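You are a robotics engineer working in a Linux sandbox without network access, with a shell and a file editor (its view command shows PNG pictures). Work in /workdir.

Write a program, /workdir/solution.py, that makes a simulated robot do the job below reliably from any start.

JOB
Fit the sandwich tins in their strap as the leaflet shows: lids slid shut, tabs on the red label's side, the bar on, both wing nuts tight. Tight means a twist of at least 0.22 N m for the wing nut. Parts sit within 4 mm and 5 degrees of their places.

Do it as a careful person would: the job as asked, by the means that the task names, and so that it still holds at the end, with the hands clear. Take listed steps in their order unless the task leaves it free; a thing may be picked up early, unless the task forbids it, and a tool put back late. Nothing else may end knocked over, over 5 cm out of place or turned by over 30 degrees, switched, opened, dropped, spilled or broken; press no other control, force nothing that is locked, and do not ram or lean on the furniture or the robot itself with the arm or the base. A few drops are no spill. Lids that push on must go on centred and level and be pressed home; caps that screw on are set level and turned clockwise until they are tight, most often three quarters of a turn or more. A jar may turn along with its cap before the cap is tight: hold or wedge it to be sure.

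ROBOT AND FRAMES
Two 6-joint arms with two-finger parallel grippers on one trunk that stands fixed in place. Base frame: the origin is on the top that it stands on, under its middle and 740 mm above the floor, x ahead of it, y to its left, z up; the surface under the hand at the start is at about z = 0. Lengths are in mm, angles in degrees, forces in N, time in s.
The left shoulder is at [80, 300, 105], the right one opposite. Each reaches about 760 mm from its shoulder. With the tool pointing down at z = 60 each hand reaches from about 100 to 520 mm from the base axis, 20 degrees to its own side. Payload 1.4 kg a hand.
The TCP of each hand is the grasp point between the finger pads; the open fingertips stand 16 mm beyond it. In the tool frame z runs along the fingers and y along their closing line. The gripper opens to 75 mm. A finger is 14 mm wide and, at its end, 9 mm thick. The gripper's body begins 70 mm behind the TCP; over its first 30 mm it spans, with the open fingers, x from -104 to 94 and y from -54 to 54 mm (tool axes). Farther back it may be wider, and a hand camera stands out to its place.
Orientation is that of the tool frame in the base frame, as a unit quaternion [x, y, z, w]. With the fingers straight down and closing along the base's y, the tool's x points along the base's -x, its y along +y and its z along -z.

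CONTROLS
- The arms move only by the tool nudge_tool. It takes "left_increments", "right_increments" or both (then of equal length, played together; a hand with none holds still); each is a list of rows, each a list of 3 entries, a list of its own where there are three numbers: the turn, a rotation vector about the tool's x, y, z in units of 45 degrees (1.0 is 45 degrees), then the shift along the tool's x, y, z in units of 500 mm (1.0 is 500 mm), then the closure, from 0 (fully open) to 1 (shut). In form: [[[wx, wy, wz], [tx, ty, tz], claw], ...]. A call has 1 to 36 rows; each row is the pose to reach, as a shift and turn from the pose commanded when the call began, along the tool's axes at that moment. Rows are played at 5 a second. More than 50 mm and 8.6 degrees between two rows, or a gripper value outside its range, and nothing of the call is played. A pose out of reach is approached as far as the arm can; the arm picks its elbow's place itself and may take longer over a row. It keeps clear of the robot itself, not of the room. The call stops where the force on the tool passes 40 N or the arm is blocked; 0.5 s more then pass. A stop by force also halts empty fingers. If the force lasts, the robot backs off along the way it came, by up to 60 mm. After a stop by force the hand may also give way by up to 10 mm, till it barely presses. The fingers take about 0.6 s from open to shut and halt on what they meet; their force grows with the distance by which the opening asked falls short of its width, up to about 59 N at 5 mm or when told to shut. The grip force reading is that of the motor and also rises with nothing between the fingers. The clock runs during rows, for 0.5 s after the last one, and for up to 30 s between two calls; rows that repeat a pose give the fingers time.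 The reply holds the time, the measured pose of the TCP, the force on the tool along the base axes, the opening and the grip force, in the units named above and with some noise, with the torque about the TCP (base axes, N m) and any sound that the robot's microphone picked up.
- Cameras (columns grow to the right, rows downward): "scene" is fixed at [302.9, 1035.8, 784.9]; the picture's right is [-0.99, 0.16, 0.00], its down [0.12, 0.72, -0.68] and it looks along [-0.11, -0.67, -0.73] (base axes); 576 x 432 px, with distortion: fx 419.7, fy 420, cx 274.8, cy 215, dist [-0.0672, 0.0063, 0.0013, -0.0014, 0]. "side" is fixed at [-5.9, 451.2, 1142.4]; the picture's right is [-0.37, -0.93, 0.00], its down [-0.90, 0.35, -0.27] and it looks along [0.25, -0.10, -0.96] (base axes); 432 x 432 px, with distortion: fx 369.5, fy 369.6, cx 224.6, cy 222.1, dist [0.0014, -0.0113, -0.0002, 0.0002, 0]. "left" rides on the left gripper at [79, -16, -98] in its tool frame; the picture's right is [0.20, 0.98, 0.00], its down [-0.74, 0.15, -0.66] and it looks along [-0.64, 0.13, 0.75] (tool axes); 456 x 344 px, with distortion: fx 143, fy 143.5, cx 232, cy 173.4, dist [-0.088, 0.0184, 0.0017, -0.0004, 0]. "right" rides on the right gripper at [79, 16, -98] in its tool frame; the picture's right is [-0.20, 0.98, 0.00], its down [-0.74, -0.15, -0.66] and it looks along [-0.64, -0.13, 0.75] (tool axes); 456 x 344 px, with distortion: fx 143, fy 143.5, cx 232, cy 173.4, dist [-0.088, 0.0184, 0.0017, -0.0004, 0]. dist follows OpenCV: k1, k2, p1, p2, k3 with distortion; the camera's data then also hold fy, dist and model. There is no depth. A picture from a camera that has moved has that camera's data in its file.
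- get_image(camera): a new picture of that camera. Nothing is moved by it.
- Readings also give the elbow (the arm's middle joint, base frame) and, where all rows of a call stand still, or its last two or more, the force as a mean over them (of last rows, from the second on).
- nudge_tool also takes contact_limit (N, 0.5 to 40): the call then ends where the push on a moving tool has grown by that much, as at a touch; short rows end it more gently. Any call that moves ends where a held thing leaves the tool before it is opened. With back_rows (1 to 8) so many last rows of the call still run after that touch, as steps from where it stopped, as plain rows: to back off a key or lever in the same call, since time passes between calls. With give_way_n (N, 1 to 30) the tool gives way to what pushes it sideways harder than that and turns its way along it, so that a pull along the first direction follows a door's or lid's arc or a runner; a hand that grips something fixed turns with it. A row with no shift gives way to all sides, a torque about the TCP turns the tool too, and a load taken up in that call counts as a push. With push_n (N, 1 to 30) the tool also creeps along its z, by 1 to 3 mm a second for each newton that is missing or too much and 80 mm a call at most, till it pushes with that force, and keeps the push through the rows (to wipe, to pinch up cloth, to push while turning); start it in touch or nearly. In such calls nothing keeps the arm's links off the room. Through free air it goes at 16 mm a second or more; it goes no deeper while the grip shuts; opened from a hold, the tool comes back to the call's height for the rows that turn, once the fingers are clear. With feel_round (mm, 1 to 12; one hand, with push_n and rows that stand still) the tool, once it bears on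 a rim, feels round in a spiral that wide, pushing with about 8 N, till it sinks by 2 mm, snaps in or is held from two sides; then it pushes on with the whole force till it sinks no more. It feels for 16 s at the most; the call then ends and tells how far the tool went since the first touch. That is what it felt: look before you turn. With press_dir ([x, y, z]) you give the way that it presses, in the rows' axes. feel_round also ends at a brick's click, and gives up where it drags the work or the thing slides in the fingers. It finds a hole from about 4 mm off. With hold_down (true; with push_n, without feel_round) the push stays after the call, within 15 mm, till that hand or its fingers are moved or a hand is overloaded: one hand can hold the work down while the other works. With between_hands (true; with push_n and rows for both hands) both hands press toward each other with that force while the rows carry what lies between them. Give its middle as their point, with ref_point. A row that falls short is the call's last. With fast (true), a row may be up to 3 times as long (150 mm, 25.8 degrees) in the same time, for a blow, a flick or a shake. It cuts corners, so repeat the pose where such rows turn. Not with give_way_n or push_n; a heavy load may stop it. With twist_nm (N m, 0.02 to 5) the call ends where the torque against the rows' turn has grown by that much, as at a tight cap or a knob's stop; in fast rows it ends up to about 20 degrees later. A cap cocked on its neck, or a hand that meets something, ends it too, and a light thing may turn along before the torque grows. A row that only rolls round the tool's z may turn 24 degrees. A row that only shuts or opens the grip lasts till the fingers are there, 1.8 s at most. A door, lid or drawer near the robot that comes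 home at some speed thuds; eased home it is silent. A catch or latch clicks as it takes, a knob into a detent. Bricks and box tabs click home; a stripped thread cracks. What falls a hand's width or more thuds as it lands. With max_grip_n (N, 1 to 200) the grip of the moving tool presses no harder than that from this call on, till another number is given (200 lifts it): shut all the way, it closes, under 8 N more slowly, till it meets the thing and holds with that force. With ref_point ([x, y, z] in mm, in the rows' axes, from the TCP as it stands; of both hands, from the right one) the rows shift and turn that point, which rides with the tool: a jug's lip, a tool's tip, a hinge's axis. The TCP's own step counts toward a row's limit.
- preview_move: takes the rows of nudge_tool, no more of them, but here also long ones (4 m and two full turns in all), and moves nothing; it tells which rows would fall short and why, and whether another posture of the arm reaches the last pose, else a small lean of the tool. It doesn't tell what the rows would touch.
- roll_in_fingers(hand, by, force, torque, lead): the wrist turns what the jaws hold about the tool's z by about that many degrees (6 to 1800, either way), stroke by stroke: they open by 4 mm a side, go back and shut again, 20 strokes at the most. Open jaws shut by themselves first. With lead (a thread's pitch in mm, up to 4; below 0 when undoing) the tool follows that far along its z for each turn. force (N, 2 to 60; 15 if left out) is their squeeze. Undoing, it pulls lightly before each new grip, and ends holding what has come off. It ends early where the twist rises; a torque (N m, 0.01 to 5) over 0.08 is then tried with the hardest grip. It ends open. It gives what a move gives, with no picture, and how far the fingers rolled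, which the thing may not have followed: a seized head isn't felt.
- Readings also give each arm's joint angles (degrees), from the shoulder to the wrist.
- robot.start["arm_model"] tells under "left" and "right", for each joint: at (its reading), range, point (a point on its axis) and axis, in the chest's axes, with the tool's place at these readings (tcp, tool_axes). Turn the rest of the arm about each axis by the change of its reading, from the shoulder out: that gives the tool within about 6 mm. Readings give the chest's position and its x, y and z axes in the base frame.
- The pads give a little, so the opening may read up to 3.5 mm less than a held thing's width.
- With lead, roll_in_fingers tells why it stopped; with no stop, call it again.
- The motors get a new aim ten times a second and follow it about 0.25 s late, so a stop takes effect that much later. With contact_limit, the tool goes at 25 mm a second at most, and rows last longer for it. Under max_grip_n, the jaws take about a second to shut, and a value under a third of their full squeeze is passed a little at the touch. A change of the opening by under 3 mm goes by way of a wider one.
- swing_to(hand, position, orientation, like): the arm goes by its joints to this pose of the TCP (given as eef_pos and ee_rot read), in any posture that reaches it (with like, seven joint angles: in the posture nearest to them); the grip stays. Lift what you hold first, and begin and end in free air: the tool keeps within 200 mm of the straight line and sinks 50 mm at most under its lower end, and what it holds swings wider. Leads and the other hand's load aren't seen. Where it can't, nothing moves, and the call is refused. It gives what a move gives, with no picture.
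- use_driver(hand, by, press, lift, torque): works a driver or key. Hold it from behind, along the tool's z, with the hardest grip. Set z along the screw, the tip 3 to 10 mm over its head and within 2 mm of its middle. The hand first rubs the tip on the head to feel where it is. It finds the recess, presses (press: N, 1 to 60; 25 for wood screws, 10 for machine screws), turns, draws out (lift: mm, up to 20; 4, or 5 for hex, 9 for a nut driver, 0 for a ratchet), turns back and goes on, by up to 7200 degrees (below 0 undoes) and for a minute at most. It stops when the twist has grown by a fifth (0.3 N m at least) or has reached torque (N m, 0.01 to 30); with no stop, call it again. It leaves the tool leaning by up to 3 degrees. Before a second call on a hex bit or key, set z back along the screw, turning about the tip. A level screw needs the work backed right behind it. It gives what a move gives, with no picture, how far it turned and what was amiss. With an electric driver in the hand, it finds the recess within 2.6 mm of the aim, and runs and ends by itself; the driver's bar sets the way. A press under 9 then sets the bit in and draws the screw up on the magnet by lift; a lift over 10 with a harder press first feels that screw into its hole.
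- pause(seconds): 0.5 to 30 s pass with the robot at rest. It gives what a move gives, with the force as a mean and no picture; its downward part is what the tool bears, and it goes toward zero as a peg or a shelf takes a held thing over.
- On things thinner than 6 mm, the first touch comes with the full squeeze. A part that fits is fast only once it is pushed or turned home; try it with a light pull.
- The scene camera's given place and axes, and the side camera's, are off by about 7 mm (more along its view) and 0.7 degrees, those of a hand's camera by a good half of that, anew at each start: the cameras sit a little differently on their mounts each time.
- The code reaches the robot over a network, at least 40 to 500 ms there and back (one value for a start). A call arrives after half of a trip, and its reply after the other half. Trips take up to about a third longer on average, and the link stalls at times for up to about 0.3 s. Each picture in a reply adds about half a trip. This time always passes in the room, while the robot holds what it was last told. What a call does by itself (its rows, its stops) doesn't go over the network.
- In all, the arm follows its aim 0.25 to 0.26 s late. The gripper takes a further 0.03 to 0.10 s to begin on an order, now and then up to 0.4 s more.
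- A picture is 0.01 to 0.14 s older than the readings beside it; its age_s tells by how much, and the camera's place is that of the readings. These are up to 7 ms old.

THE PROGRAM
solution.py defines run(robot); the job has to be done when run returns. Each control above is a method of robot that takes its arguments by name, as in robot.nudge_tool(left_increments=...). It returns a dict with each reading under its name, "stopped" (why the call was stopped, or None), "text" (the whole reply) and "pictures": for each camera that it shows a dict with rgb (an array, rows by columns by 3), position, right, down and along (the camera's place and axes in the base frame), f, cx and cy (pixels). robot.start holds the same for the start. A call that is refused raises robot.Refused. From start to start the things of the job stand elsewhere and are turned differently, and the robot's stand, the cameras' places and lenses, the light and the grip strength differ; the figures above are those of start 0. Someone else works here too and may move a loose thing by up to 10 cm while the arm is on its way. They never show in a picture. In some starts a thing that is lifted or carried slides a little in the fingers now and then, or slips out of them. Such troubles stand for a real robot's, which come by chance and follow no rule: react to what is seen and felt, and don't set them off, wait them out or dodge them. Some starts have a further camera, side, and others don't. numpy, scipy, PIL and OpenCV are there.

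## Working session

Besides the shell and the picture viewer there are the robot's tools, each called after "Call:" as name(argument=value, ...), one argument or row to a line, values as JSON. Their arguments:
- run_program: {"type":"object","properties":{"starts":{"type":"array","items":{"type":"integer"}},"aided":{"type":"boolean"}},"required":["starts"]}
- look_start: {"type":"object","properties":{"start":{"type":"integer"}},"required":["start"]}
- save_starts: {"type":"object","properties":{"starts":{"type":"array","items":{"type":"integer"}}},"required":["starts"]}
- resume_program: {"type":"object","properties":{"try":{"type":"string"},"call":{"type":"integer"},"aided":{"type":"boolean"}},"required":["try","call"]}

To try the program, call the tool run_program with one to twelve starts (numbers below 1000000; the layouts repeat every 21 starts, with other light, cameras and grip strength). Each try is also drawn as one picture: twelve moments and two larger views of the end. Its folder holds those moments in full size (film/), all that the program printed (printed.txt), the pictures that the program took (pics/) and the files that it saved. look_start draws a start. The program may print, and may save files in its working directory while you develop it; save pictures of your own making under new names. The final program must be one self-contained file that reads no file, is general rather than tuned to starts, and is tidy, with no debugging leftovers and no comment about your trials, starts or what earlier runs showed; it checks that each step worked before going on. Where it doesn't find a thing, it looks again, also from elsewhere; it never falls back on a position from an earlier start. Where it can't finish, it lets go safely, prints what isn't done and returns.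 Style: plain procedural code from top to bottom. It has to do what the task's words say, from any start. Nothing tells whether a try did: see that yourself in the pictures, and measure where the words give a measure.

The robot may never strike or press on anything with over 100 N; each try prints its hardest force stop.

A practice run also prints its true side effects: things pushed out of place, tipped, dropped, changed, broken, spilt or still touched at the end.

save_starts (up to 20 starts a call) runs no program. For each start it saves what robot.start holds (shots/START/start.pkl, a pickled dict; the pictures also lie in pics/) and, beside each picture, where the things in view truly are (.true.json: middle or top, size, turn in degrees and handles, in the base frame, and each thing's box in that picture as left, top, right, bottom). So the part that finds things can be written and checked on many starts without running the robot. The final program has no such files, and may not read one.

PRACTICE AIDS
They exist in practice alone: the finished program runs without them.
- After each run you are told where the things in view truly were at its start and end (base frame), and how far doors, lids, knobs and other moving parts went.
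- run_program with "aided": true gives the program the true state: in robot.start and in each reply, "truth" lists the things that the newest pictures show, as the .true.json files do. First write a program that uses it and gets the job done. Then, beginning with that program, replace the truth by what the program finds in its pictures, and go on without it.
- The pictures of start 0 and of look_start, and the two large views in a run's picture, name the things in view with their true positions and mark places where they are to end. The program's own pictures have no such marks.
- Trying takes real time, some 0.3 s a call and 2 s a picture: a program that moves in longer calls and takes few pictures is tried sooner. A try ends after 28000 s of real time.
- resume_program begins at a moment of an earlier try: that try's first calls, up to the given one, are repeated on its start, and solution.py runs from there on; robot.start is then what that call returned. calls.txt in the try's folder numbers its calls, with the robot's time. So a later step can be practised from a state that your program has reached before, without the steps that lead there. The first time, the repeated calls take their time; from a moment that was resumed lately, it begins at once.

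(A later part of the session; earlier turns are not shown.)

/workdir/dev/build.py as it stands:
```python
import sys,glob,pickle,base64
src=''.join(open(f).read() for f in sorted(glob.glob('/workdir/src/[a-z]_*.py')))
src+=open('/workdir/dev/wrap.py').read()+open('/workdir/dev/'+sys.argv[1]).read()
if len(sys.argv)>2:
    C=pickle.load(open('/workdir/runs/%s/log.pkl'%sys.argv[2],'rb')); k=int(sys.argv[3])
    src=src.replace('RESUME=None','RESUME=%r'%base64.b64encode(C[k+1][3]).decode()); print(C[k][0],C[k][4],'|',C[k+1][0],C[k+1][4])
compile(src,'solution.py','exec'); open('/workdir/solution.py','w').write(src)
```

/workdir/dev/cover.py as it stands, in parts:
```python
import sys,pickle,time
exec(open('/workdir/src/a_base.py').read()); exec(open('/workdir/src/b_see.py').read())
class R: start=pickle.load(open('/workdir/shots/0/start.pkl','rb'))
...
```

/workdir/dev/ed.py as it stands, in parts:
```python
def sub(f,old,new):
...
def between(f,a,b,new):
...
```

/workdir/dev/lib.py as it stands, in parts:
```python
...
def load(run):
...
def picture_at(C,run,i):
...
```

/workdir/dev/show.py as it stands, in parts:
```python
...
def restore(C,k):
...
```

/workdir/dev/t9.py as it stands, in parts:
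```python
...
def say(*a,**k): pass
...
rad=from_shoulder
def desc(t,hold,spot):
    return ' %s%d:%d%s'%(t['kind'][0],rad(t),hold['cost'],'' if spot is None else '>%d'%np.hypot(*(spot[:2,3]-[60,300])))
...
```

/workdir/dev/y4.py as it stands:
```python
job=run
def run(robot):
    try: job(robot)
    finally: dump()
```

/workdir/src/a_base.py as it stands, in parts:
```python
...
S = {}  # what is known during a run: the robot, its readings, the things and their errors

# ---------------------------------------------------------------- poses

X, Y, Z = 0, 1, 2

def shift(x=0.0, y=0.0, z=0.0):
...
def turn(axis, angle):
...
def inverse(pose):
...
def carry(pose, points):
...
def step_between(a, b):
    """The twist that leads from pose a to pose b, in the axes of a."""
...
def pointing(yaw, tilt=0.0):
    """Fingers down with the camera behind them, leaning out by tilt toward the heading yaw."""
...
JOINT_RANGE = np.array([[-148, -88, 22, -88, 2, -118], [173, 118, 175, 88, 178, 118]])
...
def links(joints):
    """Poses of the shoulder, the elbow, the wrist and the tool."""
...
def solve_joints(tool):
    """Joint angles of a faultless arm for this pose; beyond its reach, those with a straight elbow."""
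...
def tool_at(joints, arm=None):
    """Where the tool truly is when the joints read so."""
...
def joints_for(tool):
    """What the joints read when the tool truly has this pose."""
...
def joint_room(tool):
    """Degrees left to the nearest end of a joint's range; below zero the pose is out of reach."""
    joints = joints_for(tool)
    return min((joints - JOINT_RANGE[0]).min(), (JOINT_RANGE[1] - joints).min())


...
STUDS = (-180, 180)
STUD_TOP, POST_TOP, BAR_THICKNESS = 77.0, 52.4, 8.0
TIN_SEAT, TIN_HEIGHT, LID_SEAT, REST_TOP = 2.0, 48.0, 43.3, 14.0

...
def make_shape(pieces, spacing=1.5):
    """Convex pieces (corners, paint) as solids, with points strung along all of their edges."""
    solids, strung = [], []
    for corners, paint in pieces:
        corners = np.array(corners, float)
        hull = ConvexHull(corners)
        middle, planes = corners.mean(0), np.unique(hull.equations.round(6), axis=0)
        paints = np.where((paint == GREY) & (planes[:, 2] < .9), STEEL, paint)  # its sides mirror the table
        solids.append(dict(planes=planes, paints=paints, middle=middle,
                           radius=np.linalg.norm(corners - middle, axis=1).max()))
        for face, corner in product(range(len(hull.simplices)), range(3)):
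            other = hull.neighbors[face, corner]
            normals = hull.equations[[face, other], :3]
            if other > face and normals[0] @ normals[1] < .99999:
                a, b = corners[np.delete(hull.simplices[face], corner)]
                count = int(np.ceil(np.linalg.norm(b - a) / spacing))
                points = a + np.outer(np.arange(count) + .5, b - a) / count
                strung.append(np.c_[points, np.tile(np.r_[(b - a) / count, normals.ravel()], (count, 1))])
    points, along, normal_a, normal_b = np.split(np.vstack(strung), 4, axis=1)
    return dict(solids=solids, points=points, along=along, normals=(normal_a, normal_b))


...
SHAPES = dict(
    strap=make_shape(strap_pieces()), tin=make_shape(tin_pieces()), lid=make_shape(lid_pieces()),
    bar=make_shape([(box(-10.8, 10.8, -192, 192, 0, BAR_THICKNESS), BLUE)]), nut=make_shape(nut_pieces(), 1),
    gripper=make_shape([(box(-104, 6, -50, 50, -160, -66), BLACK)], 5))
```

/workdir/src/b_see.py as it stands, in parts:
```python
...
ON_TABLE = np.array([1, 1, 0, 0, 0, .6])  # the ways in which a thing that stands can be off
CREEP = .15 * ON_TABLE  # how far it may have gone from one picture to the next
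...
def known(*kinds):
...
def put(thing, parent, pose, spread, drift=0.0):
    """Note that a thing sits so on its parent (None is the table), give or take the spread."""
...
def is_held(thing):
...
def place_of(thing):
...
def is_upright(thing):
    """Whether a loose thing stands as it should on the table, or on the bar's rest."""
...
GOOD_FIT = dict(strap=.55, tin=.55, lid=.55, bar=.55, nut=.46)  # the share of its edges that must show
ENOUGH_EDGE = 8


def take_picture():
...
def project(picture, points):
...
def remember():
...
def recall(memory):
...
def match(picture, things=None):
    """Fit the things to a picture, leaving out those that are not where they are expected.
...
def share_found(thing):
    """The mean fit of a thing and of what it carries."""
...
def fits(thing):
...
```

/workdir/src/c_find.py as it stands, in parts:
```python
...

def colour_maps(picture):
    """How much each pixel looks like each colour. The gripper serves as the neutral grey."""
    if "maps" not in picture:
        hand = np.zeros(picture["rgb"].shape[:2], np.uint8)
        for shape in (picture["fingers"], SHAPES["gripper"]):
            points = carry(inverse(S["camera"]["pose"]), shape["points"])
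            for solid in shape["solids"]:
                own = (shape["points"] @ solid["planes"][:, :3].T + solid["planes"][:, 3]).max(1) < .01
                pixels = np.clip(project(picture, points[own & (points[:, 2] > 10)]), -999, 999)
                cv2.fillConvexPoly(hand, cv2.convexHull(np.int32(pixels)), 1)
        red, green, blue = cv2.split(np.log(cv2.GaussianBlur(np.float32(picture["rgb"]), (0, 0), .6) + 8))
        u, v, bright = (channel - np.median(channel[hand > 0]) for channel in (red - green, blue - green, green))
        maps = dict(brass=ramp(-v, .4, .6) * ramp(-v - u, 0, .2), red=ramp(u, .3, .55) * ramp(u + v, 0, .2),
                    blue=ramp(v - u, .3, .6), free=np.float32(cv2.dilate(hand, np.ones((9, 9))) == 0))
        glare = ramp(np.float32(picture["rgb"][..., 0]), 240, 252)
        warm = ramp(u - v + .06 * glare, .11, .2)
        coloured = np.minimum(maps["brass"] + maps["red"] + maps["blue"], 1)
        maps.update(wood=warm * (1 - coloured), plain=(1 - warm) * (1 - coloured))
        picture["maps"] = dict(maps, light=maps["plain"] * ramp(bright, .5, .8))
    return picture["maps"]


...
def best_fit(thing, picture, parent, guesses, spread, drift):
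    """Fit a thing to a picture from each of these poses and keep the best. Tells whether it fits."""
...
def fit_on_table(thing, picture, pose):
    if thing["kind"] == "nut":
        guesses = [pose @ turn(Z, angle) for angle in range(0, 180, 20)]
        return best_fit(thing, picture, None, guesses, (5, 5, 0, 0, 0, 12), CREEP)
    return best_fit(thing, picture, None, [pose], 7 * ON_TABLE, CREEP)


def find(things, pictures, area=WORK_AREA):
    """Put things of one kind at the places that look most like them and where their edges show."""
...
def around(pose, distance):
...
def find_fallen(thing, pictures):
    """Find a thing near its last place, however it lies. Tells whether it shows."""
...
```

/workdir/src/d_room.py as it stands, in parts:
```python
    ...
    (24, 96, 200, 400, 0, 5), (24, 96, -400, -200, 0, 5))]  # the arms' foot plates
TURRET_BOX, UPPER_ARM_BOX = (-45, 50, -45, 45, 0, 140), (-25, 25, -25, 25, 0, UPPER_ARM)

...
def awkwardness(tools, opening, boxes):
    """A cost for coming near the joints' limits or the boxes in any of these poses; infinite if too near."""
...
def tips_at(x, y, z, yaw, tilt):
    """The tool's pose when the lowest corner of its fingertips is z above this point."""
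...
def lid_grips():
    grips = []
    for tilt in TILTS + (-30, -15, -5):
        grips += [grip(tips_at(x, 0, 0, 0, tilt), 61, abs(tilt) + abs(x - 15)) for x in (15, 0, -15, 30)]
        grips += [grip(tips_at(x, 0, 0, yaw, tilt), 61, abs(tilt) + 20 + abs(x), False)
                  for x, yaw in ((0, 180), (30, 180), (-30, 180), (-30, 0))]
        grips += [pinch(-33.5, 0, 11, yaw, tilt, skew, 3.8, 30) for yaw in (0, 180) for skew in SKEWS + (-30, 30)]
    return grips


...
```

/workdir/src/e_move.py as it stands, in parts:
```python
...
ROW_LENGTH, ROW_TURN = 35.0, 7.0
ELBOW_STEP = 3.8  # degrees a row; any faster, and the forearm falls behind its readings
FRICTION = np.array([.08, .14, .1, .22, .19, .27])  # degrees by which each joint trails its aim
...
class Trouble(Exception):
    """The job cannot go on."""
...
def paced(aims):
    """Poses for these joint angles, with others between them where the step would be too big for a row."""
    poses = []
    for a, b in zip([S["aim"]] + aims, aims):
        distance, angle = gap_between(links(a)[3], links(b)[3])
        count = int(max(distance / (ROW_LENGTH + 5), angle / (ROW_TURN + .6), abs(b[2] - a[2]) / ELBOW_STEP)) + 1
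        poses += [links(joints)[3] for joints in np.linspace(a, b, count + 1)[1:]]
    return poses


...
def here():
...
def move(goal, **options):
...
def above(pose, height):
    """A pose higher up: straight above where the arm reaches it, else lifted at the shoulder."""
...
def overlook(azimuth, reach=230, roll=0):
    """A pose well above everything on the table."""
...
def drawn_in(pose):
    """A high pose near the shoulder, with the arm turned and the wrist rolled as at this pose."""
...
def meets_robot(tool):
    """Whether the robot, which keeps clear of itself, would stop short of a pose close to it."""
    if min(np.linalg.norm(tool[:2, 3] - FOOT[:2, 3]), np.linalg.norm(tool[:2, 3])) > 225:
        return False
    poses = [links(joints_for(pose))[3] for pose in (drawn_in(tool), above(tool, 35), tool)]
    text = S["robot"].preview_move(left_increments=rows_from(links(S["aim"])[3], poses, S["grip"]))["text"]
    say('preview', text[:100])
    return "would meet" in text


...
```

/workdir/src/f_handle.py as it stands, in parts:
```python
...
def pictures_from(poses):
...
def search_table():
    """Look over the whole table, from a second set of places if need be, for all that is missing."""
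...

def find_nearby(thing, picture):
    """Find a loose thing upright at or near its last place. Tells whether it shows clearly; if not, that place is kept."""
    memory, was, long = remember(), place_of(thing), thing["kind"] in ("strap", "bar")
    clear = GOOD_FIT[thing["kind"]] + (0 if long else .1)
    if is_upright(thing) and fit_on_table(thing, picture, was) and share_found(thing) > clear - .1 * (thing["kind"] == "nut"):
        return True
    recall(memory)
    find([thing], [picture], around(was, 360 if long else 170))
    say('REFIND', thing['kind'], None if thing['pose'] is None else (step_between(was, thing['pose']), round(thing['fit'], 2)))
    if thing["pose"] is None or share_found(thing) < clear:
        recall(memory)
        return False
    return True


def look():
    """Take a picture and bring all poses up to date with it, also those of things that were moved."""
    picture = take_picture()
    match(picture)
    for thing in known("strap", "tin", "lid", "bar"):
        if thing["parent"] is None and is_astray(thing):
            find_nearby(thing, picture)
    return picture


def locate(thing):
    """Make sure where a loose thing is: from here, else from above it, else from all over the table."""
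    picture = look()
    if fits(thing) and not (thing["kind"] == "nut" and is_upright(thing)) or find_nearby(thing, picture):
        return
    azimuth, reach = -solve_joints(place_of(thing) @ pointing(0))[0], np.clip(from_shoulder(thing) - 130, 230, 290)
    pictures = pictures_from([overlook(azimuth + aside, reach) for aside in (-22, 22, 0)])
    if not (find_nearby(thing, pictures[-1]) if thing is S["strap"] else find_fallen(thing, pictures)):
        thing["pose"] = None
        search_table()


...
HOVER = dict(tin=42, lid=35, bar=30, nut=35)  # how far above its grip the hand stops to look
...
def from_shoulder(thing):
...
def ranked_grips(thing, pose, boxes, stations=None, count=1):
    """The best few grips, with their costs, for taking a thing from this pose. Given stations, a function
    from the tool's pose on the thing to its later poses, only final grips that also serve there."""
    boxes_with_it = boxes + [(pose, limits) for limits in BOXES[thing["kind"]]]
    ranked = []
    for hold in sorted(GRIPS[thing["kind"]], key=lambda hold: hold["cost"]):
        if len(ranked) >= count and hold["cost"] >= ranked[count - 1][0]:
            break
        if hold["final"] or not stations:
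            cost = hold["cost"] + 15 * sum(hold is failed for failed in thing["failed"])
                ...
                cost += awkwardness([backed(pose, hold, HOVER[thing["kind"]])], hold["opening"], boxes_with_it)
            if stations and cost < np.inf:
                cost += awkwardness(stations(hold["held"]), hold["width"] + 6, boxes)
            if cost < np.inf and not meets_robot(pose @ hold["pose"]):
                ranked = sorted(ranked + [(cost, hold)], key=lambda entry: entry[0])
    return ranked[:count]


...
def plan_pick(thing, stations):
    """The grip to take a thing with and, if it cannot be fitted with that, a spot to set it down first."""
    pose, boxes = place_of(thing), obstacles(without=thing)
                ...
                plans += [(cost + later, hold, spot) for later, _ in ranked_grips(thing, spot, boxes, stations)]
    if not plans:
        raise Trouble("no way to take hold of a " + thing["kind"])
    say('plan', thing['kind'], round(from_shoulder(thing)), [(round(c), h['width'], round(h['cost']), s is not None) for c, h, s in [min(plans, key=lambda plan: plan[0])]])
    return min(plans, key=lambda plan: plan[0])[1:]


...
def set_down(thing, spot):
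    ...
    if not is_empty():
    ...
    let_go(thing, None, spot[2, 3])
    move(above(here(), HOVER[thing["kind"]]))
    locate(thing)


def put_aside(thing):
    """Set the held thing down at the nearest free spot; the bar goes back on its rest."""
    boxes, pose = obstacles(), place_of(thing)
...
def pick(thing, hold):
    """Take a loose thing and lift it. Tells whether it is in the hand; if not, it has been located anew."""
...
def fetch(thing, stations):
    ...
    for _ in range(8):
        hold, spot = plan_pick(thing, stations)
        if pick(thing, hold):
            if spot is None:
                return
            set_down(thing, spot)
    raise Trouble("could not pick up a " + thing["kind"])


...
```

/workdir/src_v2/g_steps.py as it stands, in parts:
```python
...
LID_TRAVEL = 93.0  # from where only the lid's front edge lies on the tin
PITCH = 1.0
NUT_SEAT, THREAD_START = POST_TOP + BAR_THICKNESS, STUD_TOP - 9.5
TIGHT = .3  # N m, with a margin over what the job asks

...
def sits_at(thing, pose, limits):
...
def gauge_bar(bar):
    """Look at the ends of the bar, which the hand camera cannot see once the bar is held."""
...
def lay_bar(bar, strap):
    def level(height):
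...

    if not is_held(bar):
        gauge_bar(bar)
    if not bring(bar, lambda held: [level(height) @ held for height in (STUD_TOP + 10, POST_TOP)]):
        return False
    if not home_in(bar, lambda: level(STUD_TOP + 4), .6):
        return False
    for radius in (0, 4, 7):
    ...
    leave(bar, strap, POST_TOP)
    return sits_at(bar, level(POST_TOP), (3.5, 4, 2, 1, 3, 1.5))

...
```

View /workdir/view/a.png

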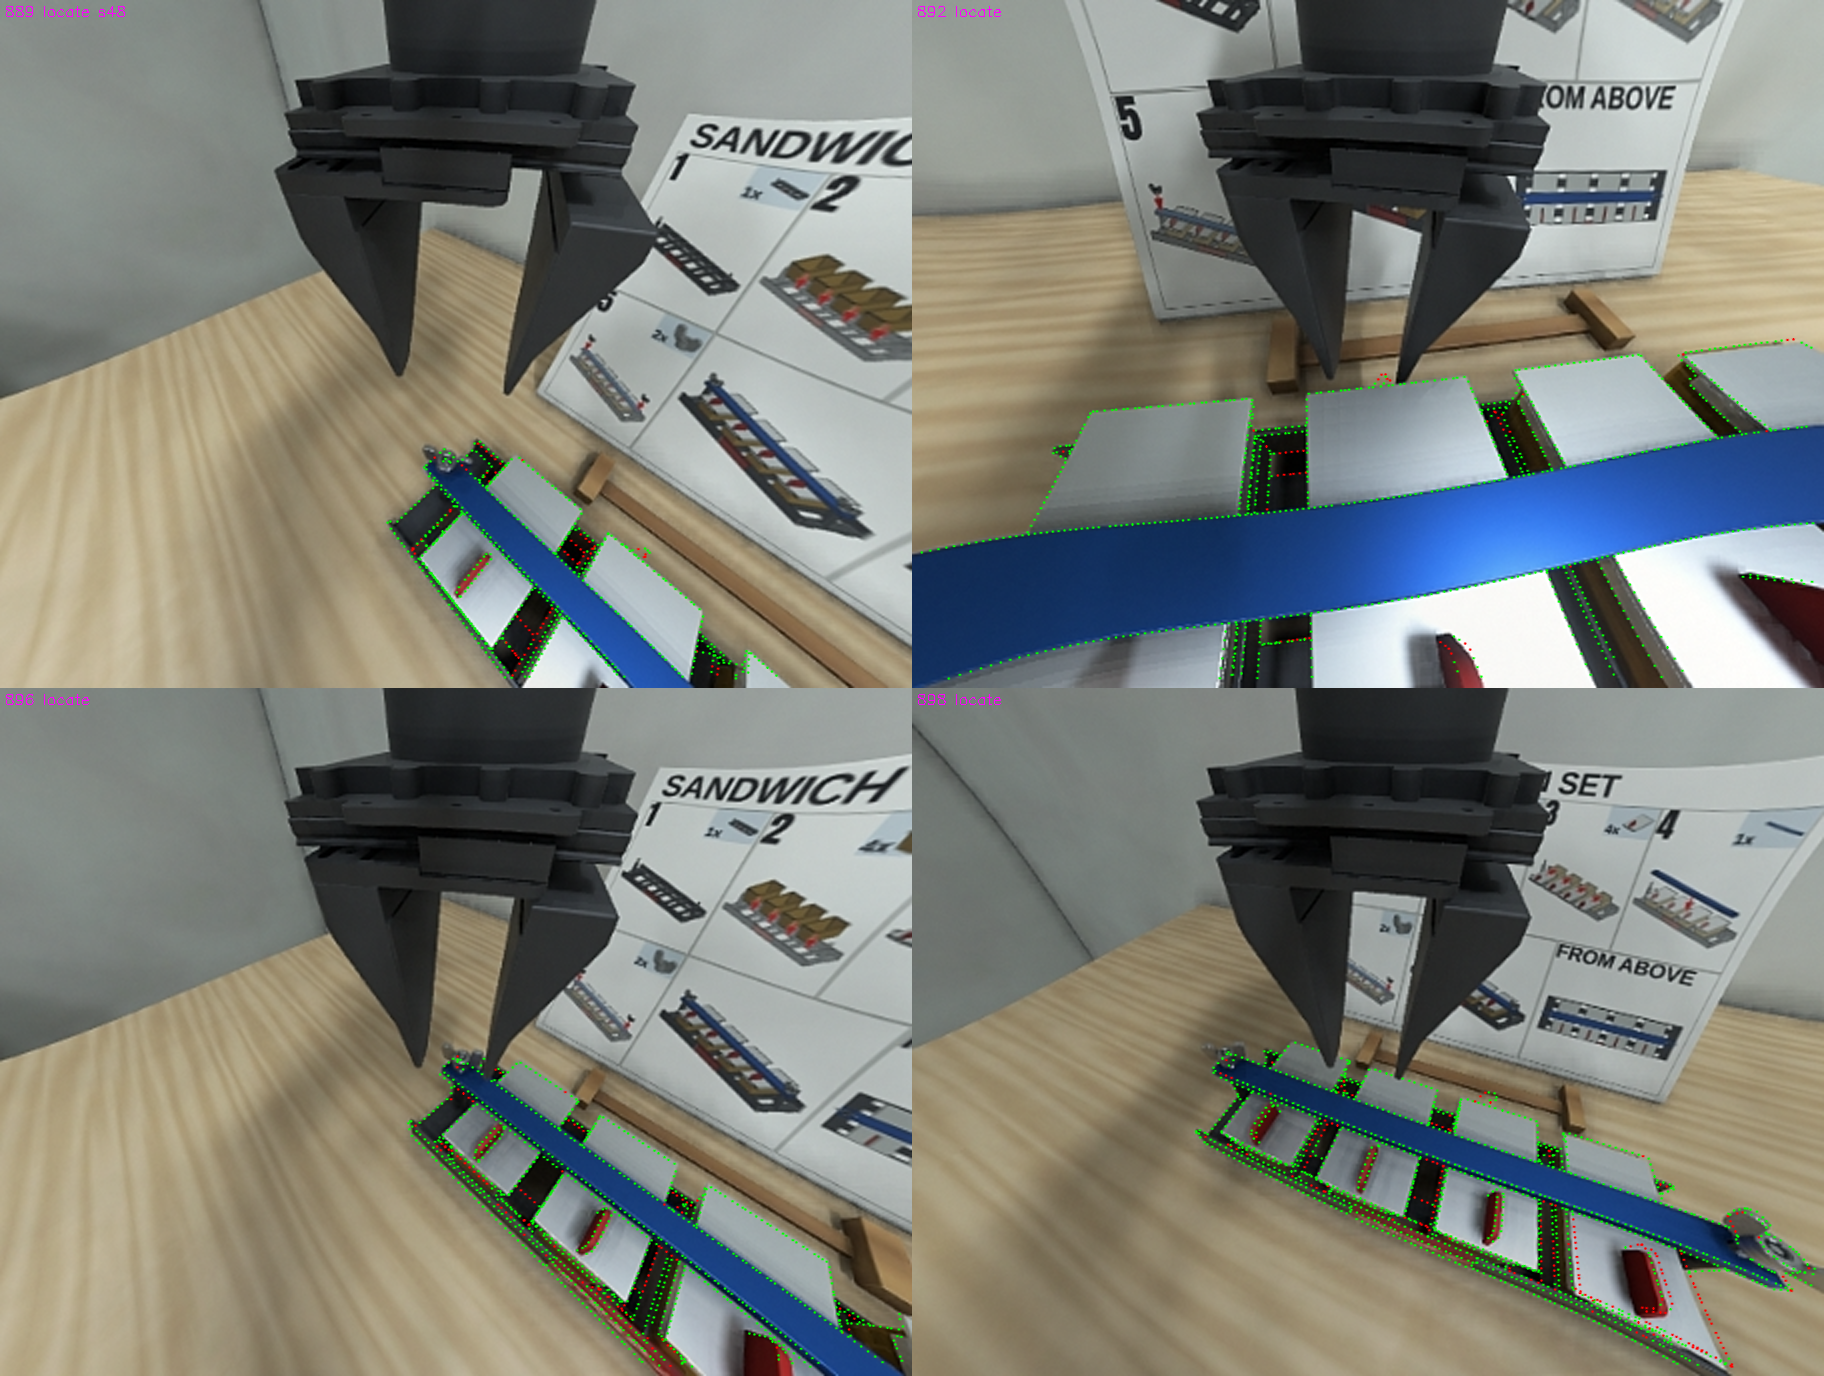

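```bash
cd /workdir/runs; grep -H "REFIND" 01[4-8]_*/log.txt | grep -v None | sed 's/np.float64//; s/array//' | cut -c1-130 | head -40; sed -n 1,60p 017_start44/printed.txt | cut -c1-200; ls 017_start44
```

```text
014_start0/log.txt:#29 REFIND tin [-89.8  -1.    0.    0.    0.    0.1]
014_start13/log.txt:#758 REFIND nut [ 62.5 190.7  -0.    0.   -0.  -55.3]
014_start5/log.txt:#221 REFIND strap [24.1  1.9  0.  -0.  -0.   6.4]
015_start21/log.txt:#48 REFIND tin [106.2   3.7  -0.   -0.    0.   96.9]
015_start21/log.txt:#51 REFIND tin [   4.3 -110.8   -0.    -0.     0.   -99.6]
015_start21/log.txt:#63 REFIND tin [145.1 181.8   0.    0.    0.  113.2]
015_start21/log.txt:#66 REFIND tin [ 104.5 -203.5   -0.     0.     0.  -113.2]
015_start26/log.txt:#98 REFIND tin [ 50.6   5.5   0.    0.    0.  177.9]
015_start29/log.txt:#112 REFIND tin [-49.4  19.4   0.    0.    0.   -2.4]
015_start32/log.txt:#363 REFIND lid [ 3.5 14.6 -0.  -0.  -0.   1.9]
017_start21/log.txt:#47 REFIND tin [  2.2 -23.7   0.    0.    0.  167.1]
017_start21/log.txt:#82 REFIND tin [  97.2  100.3    0.    -0.    -0.  -163.9]
017_start21/log.txt:#85 REFIND lid [155.  -19.3   0.    0.    0.  -50.6]
017_start21/log.txt:#91 REFIND tin [-119.3  -70.1    0.     0.     0.   -16.1]
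017_start21/log.txt:#94 REFIND tin [  95.6  100.3    0.    -0.    -0.  -163.3]
017_start21/log.txt:#103 REFIND tin [-119.8  -68.8    0.     0.     0.   -16.6]
017_start26/log.txt:#151 REFIND lid [ 21.  -47.7  -0.    0.    0.   -7.7]
017_start49/log.txt:#565 REFIND nut [-133.7  132.6    0.     0.    -0.   -87.9]
017_start49/log.txt:#568 REFIND nut [  25.5   36.6   -0.    -0.    -0.  -141.3]
017_start51/log.txt:#29 REFIND tin [ 50.9 -17.6   0.    0.    0.    0.2]
017_start51/log.txt:#100 REFIND tin [-37.5  56.7   0.    0.    0.    0.1]
018_start51/log.txt:#168 REFIND tin [19.9  6.2  0.   0.   0.   0.7]
calls.txt
film.png
log.pkl
log.txt
printed.txt
solution.py
```

```bash
cd /workdir; cp -r src src_v3; cd dev; cat > /tmp/e1.py <<'E'
import sys; sys.path.insert(0,'/workdir/dev')
from ed import *
# elbow
sub('a_base.py','''    """Degrees left to the nearest end of a joint's range; below zero the pose is out of reach."""
    joints = joints_for(tool)
    return min((joints - JOINT_RANGE[0]).min(), (JOINT_RANGE[1] - joints).min())''',
'''    """Degrees left to the nearest end of a joint's range; below zero the pose is out of reach.
    Those of the elbow count for less, since a nearly straight arm feels forces badly."""
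    joints = joints_for(tool)
    return min(((joints - JOINT_RANGE[0]) / (1, 1, 3, 1, 1, 1)).min(), (JOINT_RANGE[1] - joints).min())''')
sub('e_move.py','''ELBOW_STEP = 3.8  # degrees a row; any faster, and the forearm falls behind its readings''',
'''ELBOW_STEP = 1.5, 3.8  # degrees a row when straight and when bent; any faster, and the forearm lags its readings''')
sub('e_move.py','''        count = int(max(distance / (ROW_LENGTH + 5), angle / (ROW_TURN + .6), abs(b[2] - a[2]) / ELBOW_STEP)) + 1
''','''        elbow = abs(b[2] - a[2]) / np.interp(min(a[2], b[2]), (26, 45), ELBOW_STEP)
        count = int(max(distance / (ROW_LENGTH + 5), angle / (ROW_TURN + .6), elbow)) + 1
''')
# lid tips
sub('d_room.py','tips_at(x, 0, 0, 0, tilt)','tips_at(x, 0, 2, 0, tilt)')
sub('d_room.py','tips_at(x, 0, 0, yaw, tilt)','tips_at(x, 0, 2, yaw, tilt)')
sub('d_room.py','TURRET_BOX, UPPER_ARM_BOX = (-45, 50,','TURRET_BOX, UPPER_ARM_BOX = (-45, 60,')
# nut fit from several places
sub('c_find.py','''    if thing["kind"] == "nut":
        guesses = [pose @ turn(Z, angle) for angle in range(0, 180, 20)]
        return best_fit(thing, picture, None, guesses, (5, 5, 0, 0, 0, 12), CREEP)
    return best_fit(thing, picture, None, [pose], 7 * ON_TABLE, CREEP)
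''','''    if thing["kind"] != "nut":
        return best_fit(thing, picture, None, [pose], 7 * ON_TABLE, CREEP)
    guesses = [pose @ turn(Z, angle) @ shift(y=aside) for angle in range(0, 180, 20) for aside in (0, -8, 8)]
    return best_fit(thing, picture, None, guesses, (5, 5, 0, 0, 0, 12), CREEP)
''')
# silhouettes
sub('a_base.py','''        solids.append(dict(planes=planes, paints=paints, middle=middle,
                           radius=np.linalg.norm(corners - middle, axis=1).max()))
''','''        solids.append(dict(planes=planes, paints=paints, middle=middle, corners=corners,
                           radius=np.linalg.norm(corners - middle, axis=1).max()))
''')
between('c_find.py','def colour_maps(picture):','        red, green, blue =','''def silhouette(picture, parts):
    """The pixels that these shapes cover, given their poses in the camera's axes."""
    mask = np.zeros(picture["rgb"].shape[:2], np.uint8)
    for shape, pose in parts:
        for solid in shape["solids"]:
            own = (shape["points"] @ solid["planes"][:, :3].T + solid["planes"][:, 3]).max(1) < .01
            points = carry(pose, shape["points"][own])
            if (ahead := points[:, 2] > 10).any():
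                pixels = np.clip(project(picture, points[ahead]), -999, 999)
                cv2.fillConvexPoly(mask, cv2.convexHull(np.int32(pixels)), 1)
    return mask


def colour_maps(picture):
    """How much each pixel looks like each colour. The gripper serves as the neutral grey.
    The hand and the lids that are already shut leave no free view."""
    if "maps" not in picture:
        view = inverse(S["camera"]["pose"])
        hand = silhouette(picture, [(picture["fingers"], view), (SHAPES["gripper"], view)])
        view = view @ inverse(tool_at(picture["joints"]))
        lids = silhouette(picture, [(SHAPES["lid"], view @ place_of(t)) for t in known("lid") if t["done"]])
''')
sub('a_base.py','middle=middle, corners=corners,\n','middle=middle,\n')
sub('c_find.py','free=np.float32(cv2.dilate(hand, np.ones((9, 9))) == 0))','free=cv2.dilate(hand | lids, np.ones((9, 9))) == 0)')
# stricter single-picture finds
between('f_handle.py','def find_nearby(thing, picture):','def look():','''def find_nearby(thing, picture):
    """Find a loose thing upright at or near its last place, and tell whether it shows clearly.
    If it does not, that place is kept."""
    memory, was, kind = remember(), place_of(thing), thing["kind"]
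    if is_upright(thing) and fit_on_table(thing, picture, was) and share_found(thing) > CLEAR_FIT[kind] - .1 * (kind == "nut"):
        return True
    recall(memory)
    find([thing], [picture], around(was, dict(strap=360, bar=360, nut=140).get(kind, 170)))
    say('REFIND', thing['kind'], None if thing['pose'] is None else (step_between(was, thing['pose']), round(thing['fit'], 2)))
    if thing["pose"] is None or share_found(thing) < CLEAR_FIT[kind]:
        recall(memory)
        return False
    return True


''')
sub('b_see.py','ENOUGH_EDGE = 8\n','CLEAR_FIT = dict(strap=.55, tin=.65, lid=.65, bar=.72, nut=.58)  # the same, for a thing at a new place\nENOUGH_EDGE = 8\n')
between('f_handle.py','def locate(thing):','\n\n# ------','''def look_around(thing):
    """Find a loose thing, however it lies, from three places above where it was, else from all over the table."""
    azimuth, reach = -solve_joints(place_of(thing) @ pointing(0))[0], np.clip(from_shoulder(thing) - 130, 230, 290)
    pictures = pictures_from([overlook(azimuth + aside, reach) for aside in (-22, 22, 0)])
    if not (find_nearby(thing, pictures[-1]) if thing is S["strap"] else find_fallen(thing, pictures)):
        thing["pose"] = None
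        search_table()


def locate(thing):
    """Make sure where a loose thing is: from here if it shows, else from elsewhere."""
    picture = look()
    settled = fits(thing) and not (thing["kind"] == "nut" and is_upright(thing))
    if not (settled or find_nearby(thing, picture)):
        look_around(thing)


def fell_on_studs(thing):
    """Look whether the bar or a nut, let go right over its place, has come to sit there."""
    seats = dict(bar=[shift(z=POST_TOP) @ turn(Z, angle) for angle in (0, 180)],
                 nut=[shift(0, y, THREAD_START) @ turn(Z, angle) for y in STUDS for angle in range(0, 180, 20)])
    was, memory = inverse(place_of(S["strap"])) @ place_of(thing), remember()
    near = [seat for seat in seats.get(thing["kind"], []) if np.linalg.norm((seat - was)[:2, 3]) < 25]
    if near:
        best_fit(thing, take_picture(), S["strap"], near, (1, 1, 1, .5, .5, 8 * (thing["kind"] == "nut")), CREEP)
        say('ON STUDS?', thing['kind'], thing['fit'], step_between(np.eye(4), thing['pose']))
        if share_found(thing) > CLEAR_FIT[thing["kind"]]:
            return True
    recall(memory)
    return False
''')
sub('f_handle.py','''    move(above(here(), HOVER[thing["kind"]]))
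    locate(thing)


def put_aside''','''    move(above(here(), HOVER[thing["kind"]]))
    if not fell_on_studs(thing):
        locate(thing)


def put_aside''')
sub('g_steps.py','NUT_SEAT, THREAD_START = POST_TOP + BAR_THICKNESS, STUD_TOP - 9.5\n','')
sub('a_base.py','TIN_SEAT, TIN_HEIGHT,','NUT_SEAT, THREAD_START = POST_TOP + BAR_THICKNESS, STUD_TOP - 9.5\nTIN_SEAT, TIN_HEIGHT,')
sub('g_steps.py','''    if not is_held(bar):
        gauge_bar(bar)
''','''    if not is_held(bar):
        gauge_bar(bar)
        if sits_at(bar, level(POST_TOP), BAR_LIMITS):
            put(bar, strap, shift(z=POST_TOP), ON_TABLE, CREEP)
            return True
''')
sub('g_steps.py','level(POST_TOP), (3.5, 4, 2, 1, 3, 1.5))','level(POST_TOP), BAR_LIMITS)')
sub('g_steps.py','PITCH = 1.0\n','BAR_LIMITS = 3.5, 4, 2, 1, 3, 1.5\nPITCH = 1.0\n')
# no plan: look again
sub('f_handle.py','''    if not plans:
        raise Trouble("no way to take hold of a " + thing["kind"])
    say(''','''    if not plans:
        return None, None
    say(''')
sub('f_handle.py','''    """The grip to take a thing with and, if it cannot be fitted with that, a spot to set it down first."""''',
'''    """The grip to take a thing with, if there is one, and a spot to set it down first, if that is needed."""''')
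sub('f_handle.py','''        hold, spot = plan_pick(thing, stations)
        if pick(thing, hold):
''','''        hold, spot = plan_pick(thing, stations)
        if hold is None:
            say('NO PLAN', thing['kind'], step_between(np.eye(4), place_of(thing)))
            look_around(thing)
        elif pick(thing, hold):
''')
# robot's body at the stations
sub('f_handle.py','''            if stations and cost < np.inf:
                cost += awkwardness(stations(hold["held"]), hold["width"] + 6, boxes)
            if cost < np.inf and not meets_robot(pose @ hold["pose"]):
''','''            later = stations(hold["held"]) if stations else []
            if later and cost < np.inf:
                cost += awkwardness(later, hold["width"] + 6, boxes)
            if cost < np.inf and not any(map(meets_robot, [pose @ hold["pose"]] + later[:2])):
''')
sub('e_move.py','''    poses = [links(joints_for(pose))[3] for pose in (drawn_in(tool), above(tool, 35), tool)]
''','''    high = np.linspace(joints_for(drawn_in(here())), joints_for(drawn_in(tool)), 4)
    poses = [links(joints)[3] for joints in (*high, joints_for(above(tool, 35)), joints_for(tool))]
''')
E
python /tmp/e1.py; grep -h "would meet" ../runs/01[4-8]*/log.txt ../runs/021*/log.txt | grep '  !' | awk '{print $3}' | sort | uniq -c; grep -h "preview.*meet" ../runs/*/log.txt | head -3
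sed -i 's/^def desc(t,hold,spot):/def desc(t,hold,spot):\n    if hold is None: return " XXX"/' t9.py
(OMP_NUM_THREADS=1 python t9.py $(seq 0 20) > /tmp/t9.txt &  OMP_NUM_THREADS=1 python t11.py $(seq 0 20) > /tmp/t11.txt; wait); cat /tmp/t9.txt /tmp/t11.txt
```

```text
      1 carry_low>carry_low
      3 carry_low>travel
     46 grasp>ease
      9 grasp>move
      1 set_down>move
      2 set_down>press
#82 preview left hand would fall short: row 2, 3 (row 2: the arm would meet the robot's body; short by 15.0 mm a
#82 preview left hand would fall short: row 2, 3 (row 2: the arm would meet the robot's body; short by 21.0 mm a
#94 preview left hand would fall short: row 2, 3 (row 2: the arm would meet the robot's body; short by 16.0 mm a
 0 t295:0 t392:0 t414:0 t527:20 l357:0 l460:10 l481:15 l574:40>440 6.9
 1 t322:0 t383:0 t451:0 t468:10 l333:0 l436:0 l472:0 l542:30>440 7.8
 2 t311:0 t365:0 t419:0 t530:20 l346:0 l423:0 l436:0 l574:55 6.5
 3 t326:0 t382:0 t475:10 t516:10 l346:0 l439:10 l449:0 l533:30 0.4
 4 t320:0 t398:0 t418:10 t457:0 l349:0 l444:0 l451:0 l530:30 0.3
 5 t293:0 t360:0 t397:0 t540:30 l362:0 l456:0 l492:0 l582:40>440 7.9
 6 t332:0 t403:0 t439:0 t497:20 l327:0 l436:0 l449:0 l553:50>440 8.1
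 7 t324:0 t369:0 t454:20 t525:30 l337:0 l412:0 l433:0 l488:10 0.4
 8 t306:0 t407:0 t412:0 t539:30 l343:0 l468:0 l525:35 l545:40 7.9
 9 t304:0 t411:0 t433:0 t527:20 l314:0 l383:0 l447:0 l536:30 0.5
10 t290:0 t364:0 t410:0 t531:40 l324:0 l439:0 l461:0 l544:40 7.1
11 t463:0 t574:50 t605:58 t721:128>440 l256:0 l362:25 l393:0 l543:30 24.3
12 t285:0 t370:0 t415:0 t542:30 l339:0 l433:0 l435:0 l598:40>440 8.6
13 t525:90>440 t529:10 t667:88 t668:120>440 l280:0 l352:10 l442:10 l515:40 20.4
14 t265:0 t388:0 t391:0 t523:20 l336:0 l429:0 l487:15 l582:70>440 9.0
15 t509:20 t618:110>440 t631:65 t728:138>440 l302:0 l347:15>349 l464:10 l494:10 27.9
16 t271:0 t379:0 t421:0 t563:30 l341:0 l419:0 l435:0 l530:20>440 9.8
17 t307:0 t384:0 t412:0 t575:50 l333:0 l464:0 l502:20>440 l585:40 16.3
18 t277:0 t406:0 t412:0 t539:30 l353:0 l451:0 l513:20>440 l565:40 15.7
19 t285:0 t367:0 t406:0 t476:10 l345:0 l460:0 l507:20>440 l593:40>440 16.7
20 t310:0 t401:0 t438:10 t488:10 l332:0 l432:0 l452:0 l550:55 5.4
 0 b373:10 n153:20>250 [90 0] n168:0 [90 0] 7.3
 1 b380:10 n121:35>250 [90 0] n143:0 [90 0] 8.3
 2 b381:10 n222:20 [90 0] 0.4
 3 b372:10 n174:0 [90 0] n183:20 [90 0] 0.5
 4 b374:10 n151:20>250 [90 0] n186:0 [90 0] 9.2
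 5 b372:10 n113:80>250 [90 0] n195:0 [90 0] 7.8
 6 b381:10 n153:0 [90 0] n165:0 [90 0] 0.4
 7 b368:10 n166:0 [90 0] n206:10 [90 0] 0.4
 8 b390:10 n157:0 [90 0] n261:0 [90 0] 0.4
 9 b385:10 n146:20>250 [90 0] n238:0 [90 0] 7.1
10 b362:10 n130:0 [90 0] n160:0 [90 0] 0.5
11 b476:10 n147:20>249 [90 0] n359:20 [45 20] 8.5
12 b366:10 n130:0 [90 0] n216:0 [90 0] 0.4
13 b456:10 n187:0 [90 0] n443:20 [45 10] 0.5
14 b368:10 n120:0 [90 0] n148:20>250 [90 0] 8.1
15 b482:10 n205:0 [90 0] n279:20 [45 30] 0.5
16 b380:10 n182:0 [90 0] n212:0 [90 0] 0.4
17 b365:10 n165:10 [90 0] n216:0 [90 0] 0.5
18 b381:10 n126:0 [90 0] n162:0 [90 0] 0.4
19 b345:10 n125:0 [90 0] n190:0 [90 0] 0.4
20 b343:10 n133:10 [90 0] n209:10 [90 0] 0.5
33.0 [-31.71  -5.44 117.46  51.47 101.45  33.8 ]
-5.684341886080802e-14 [-34.17  -7.27 118.49  48.79  90.    -0.  ]
```

```bash
cd /workdir/dev; cat > t27.py <<'E'
from show import *
import lib
def say(*a,**k): print(*a)
lib.say=say
run='021_start51'; C=load(run)
for k,kind in ((889,'nut'),(693,'bar')):
    while C[k][0]!='get_image': k+=1
    restore(C,k); p=picture_at(C,run,k); t=[t for t in known(kind) if not t['done']][0]
    print(k,kind,step_between(place_of(S['strap']),place_of(t)))
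    t0=time.time(); m=remember(); print('studs',fell_on_studs(t),time.time()-t0); recall(m)
    t0=time.time(); print('nearby',find_nearby(t,p),time.time()-t0)
k=749; restore(C,k); p=picture_at(C,run,k); t=min(known('nut'),key=from_shoulder); match(p); t0=time.time(); print(find_nearby(t,p),t['fit'],time.time()-t0)
E
python t27.py; grep -n "690\|69[1-9]" ../runs/021_start51/log.txt | head
```

```text
889 nut [  3.12 178.6   -0.    -0.     0.    34.15]
ON STUDS? nut 0.70245662570717 [  0.12 180.19  67.59  -0.02  -0.01  24.81]
studs True 0.6179959774017334
REFIND nut (array([ 37.24,  27.06,   0.  ,   0.  ,   0.  , 150.28]), np.float64(0.62))
nearby True 3.438154458999634
693 bar [ 74.25 -11.44  14.    -0.     0.     0.87]
studs False 0.0009794235229492188
nearby True 0.10940289497375488
True 0.8019076437726476 2.720694065093994
169:#328 ROUTE -0.35 [np.float64(4.447365606045493), np.float64(8.180179042169486)]
564:#690 LOST bar 0.2
565:#691   ! let_go>set_opening
566:#692   ! set_down>move
567:#693 AGAIN bar
568:#694   ! gauge_bar>set_opening
569:#695   ! gauge_bar>travel
570:#696 gauge [ 87.2 -15.7  14.   -0.    0.    0.9] 0.84
571:#697   ! gauge_bar>travel
572:#698 gauge [ 87.2 -16.4  14.   -0.    0.    1. ] 0.82
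```

```bash
cd /workdir/dev; grep -A14 "DROP bar" ../runs/021_start26/log.txt | cut -c1-150; sed -i "s/run='021_start51'; C=load(run)/run='021_start26'; C=load(run)/; s/((889,'nut'),(693,'bar'))/((597,'bar'),)/; /^k=749/d" t27.py; python t27.py
```

```text
#591 DROP bar 8 9 [315.6 275.   89.4]
#595 LOST bar 0.0
#598 REFIND bar (array([ 106.4, -197.9,    0. ,    0. ,    0. ,   39.5]), np.float64(0.68))
#598 AGAIN bar
#601 REFIND bar (array([ 141.9, -226.3,    0. ,   -0. ,    0. ,  -32.5]), np.float64(0.58))
#601 gauge [ 361.3 -281.2   14.     0.    -0.     7. ] 0.58
598 bar [ 1.38  0.98 14.    0.   -0.    0.04]
ON STUDS? bar 0.8644429346451948 [ -0.03  -0.01  52.53  -0.01  -0.05 180.  ]
studs True 0.32715463638305664
REFIND bar (array([ 121.36, -212.68,    0.  ,    0.  ,    0.  ,   39.24]), np.float64(0.63))
nearby False 2.6606650352478027
```

```bash
cd /workdir; python dev/build.py y4.py
```

```text
(no output)
```

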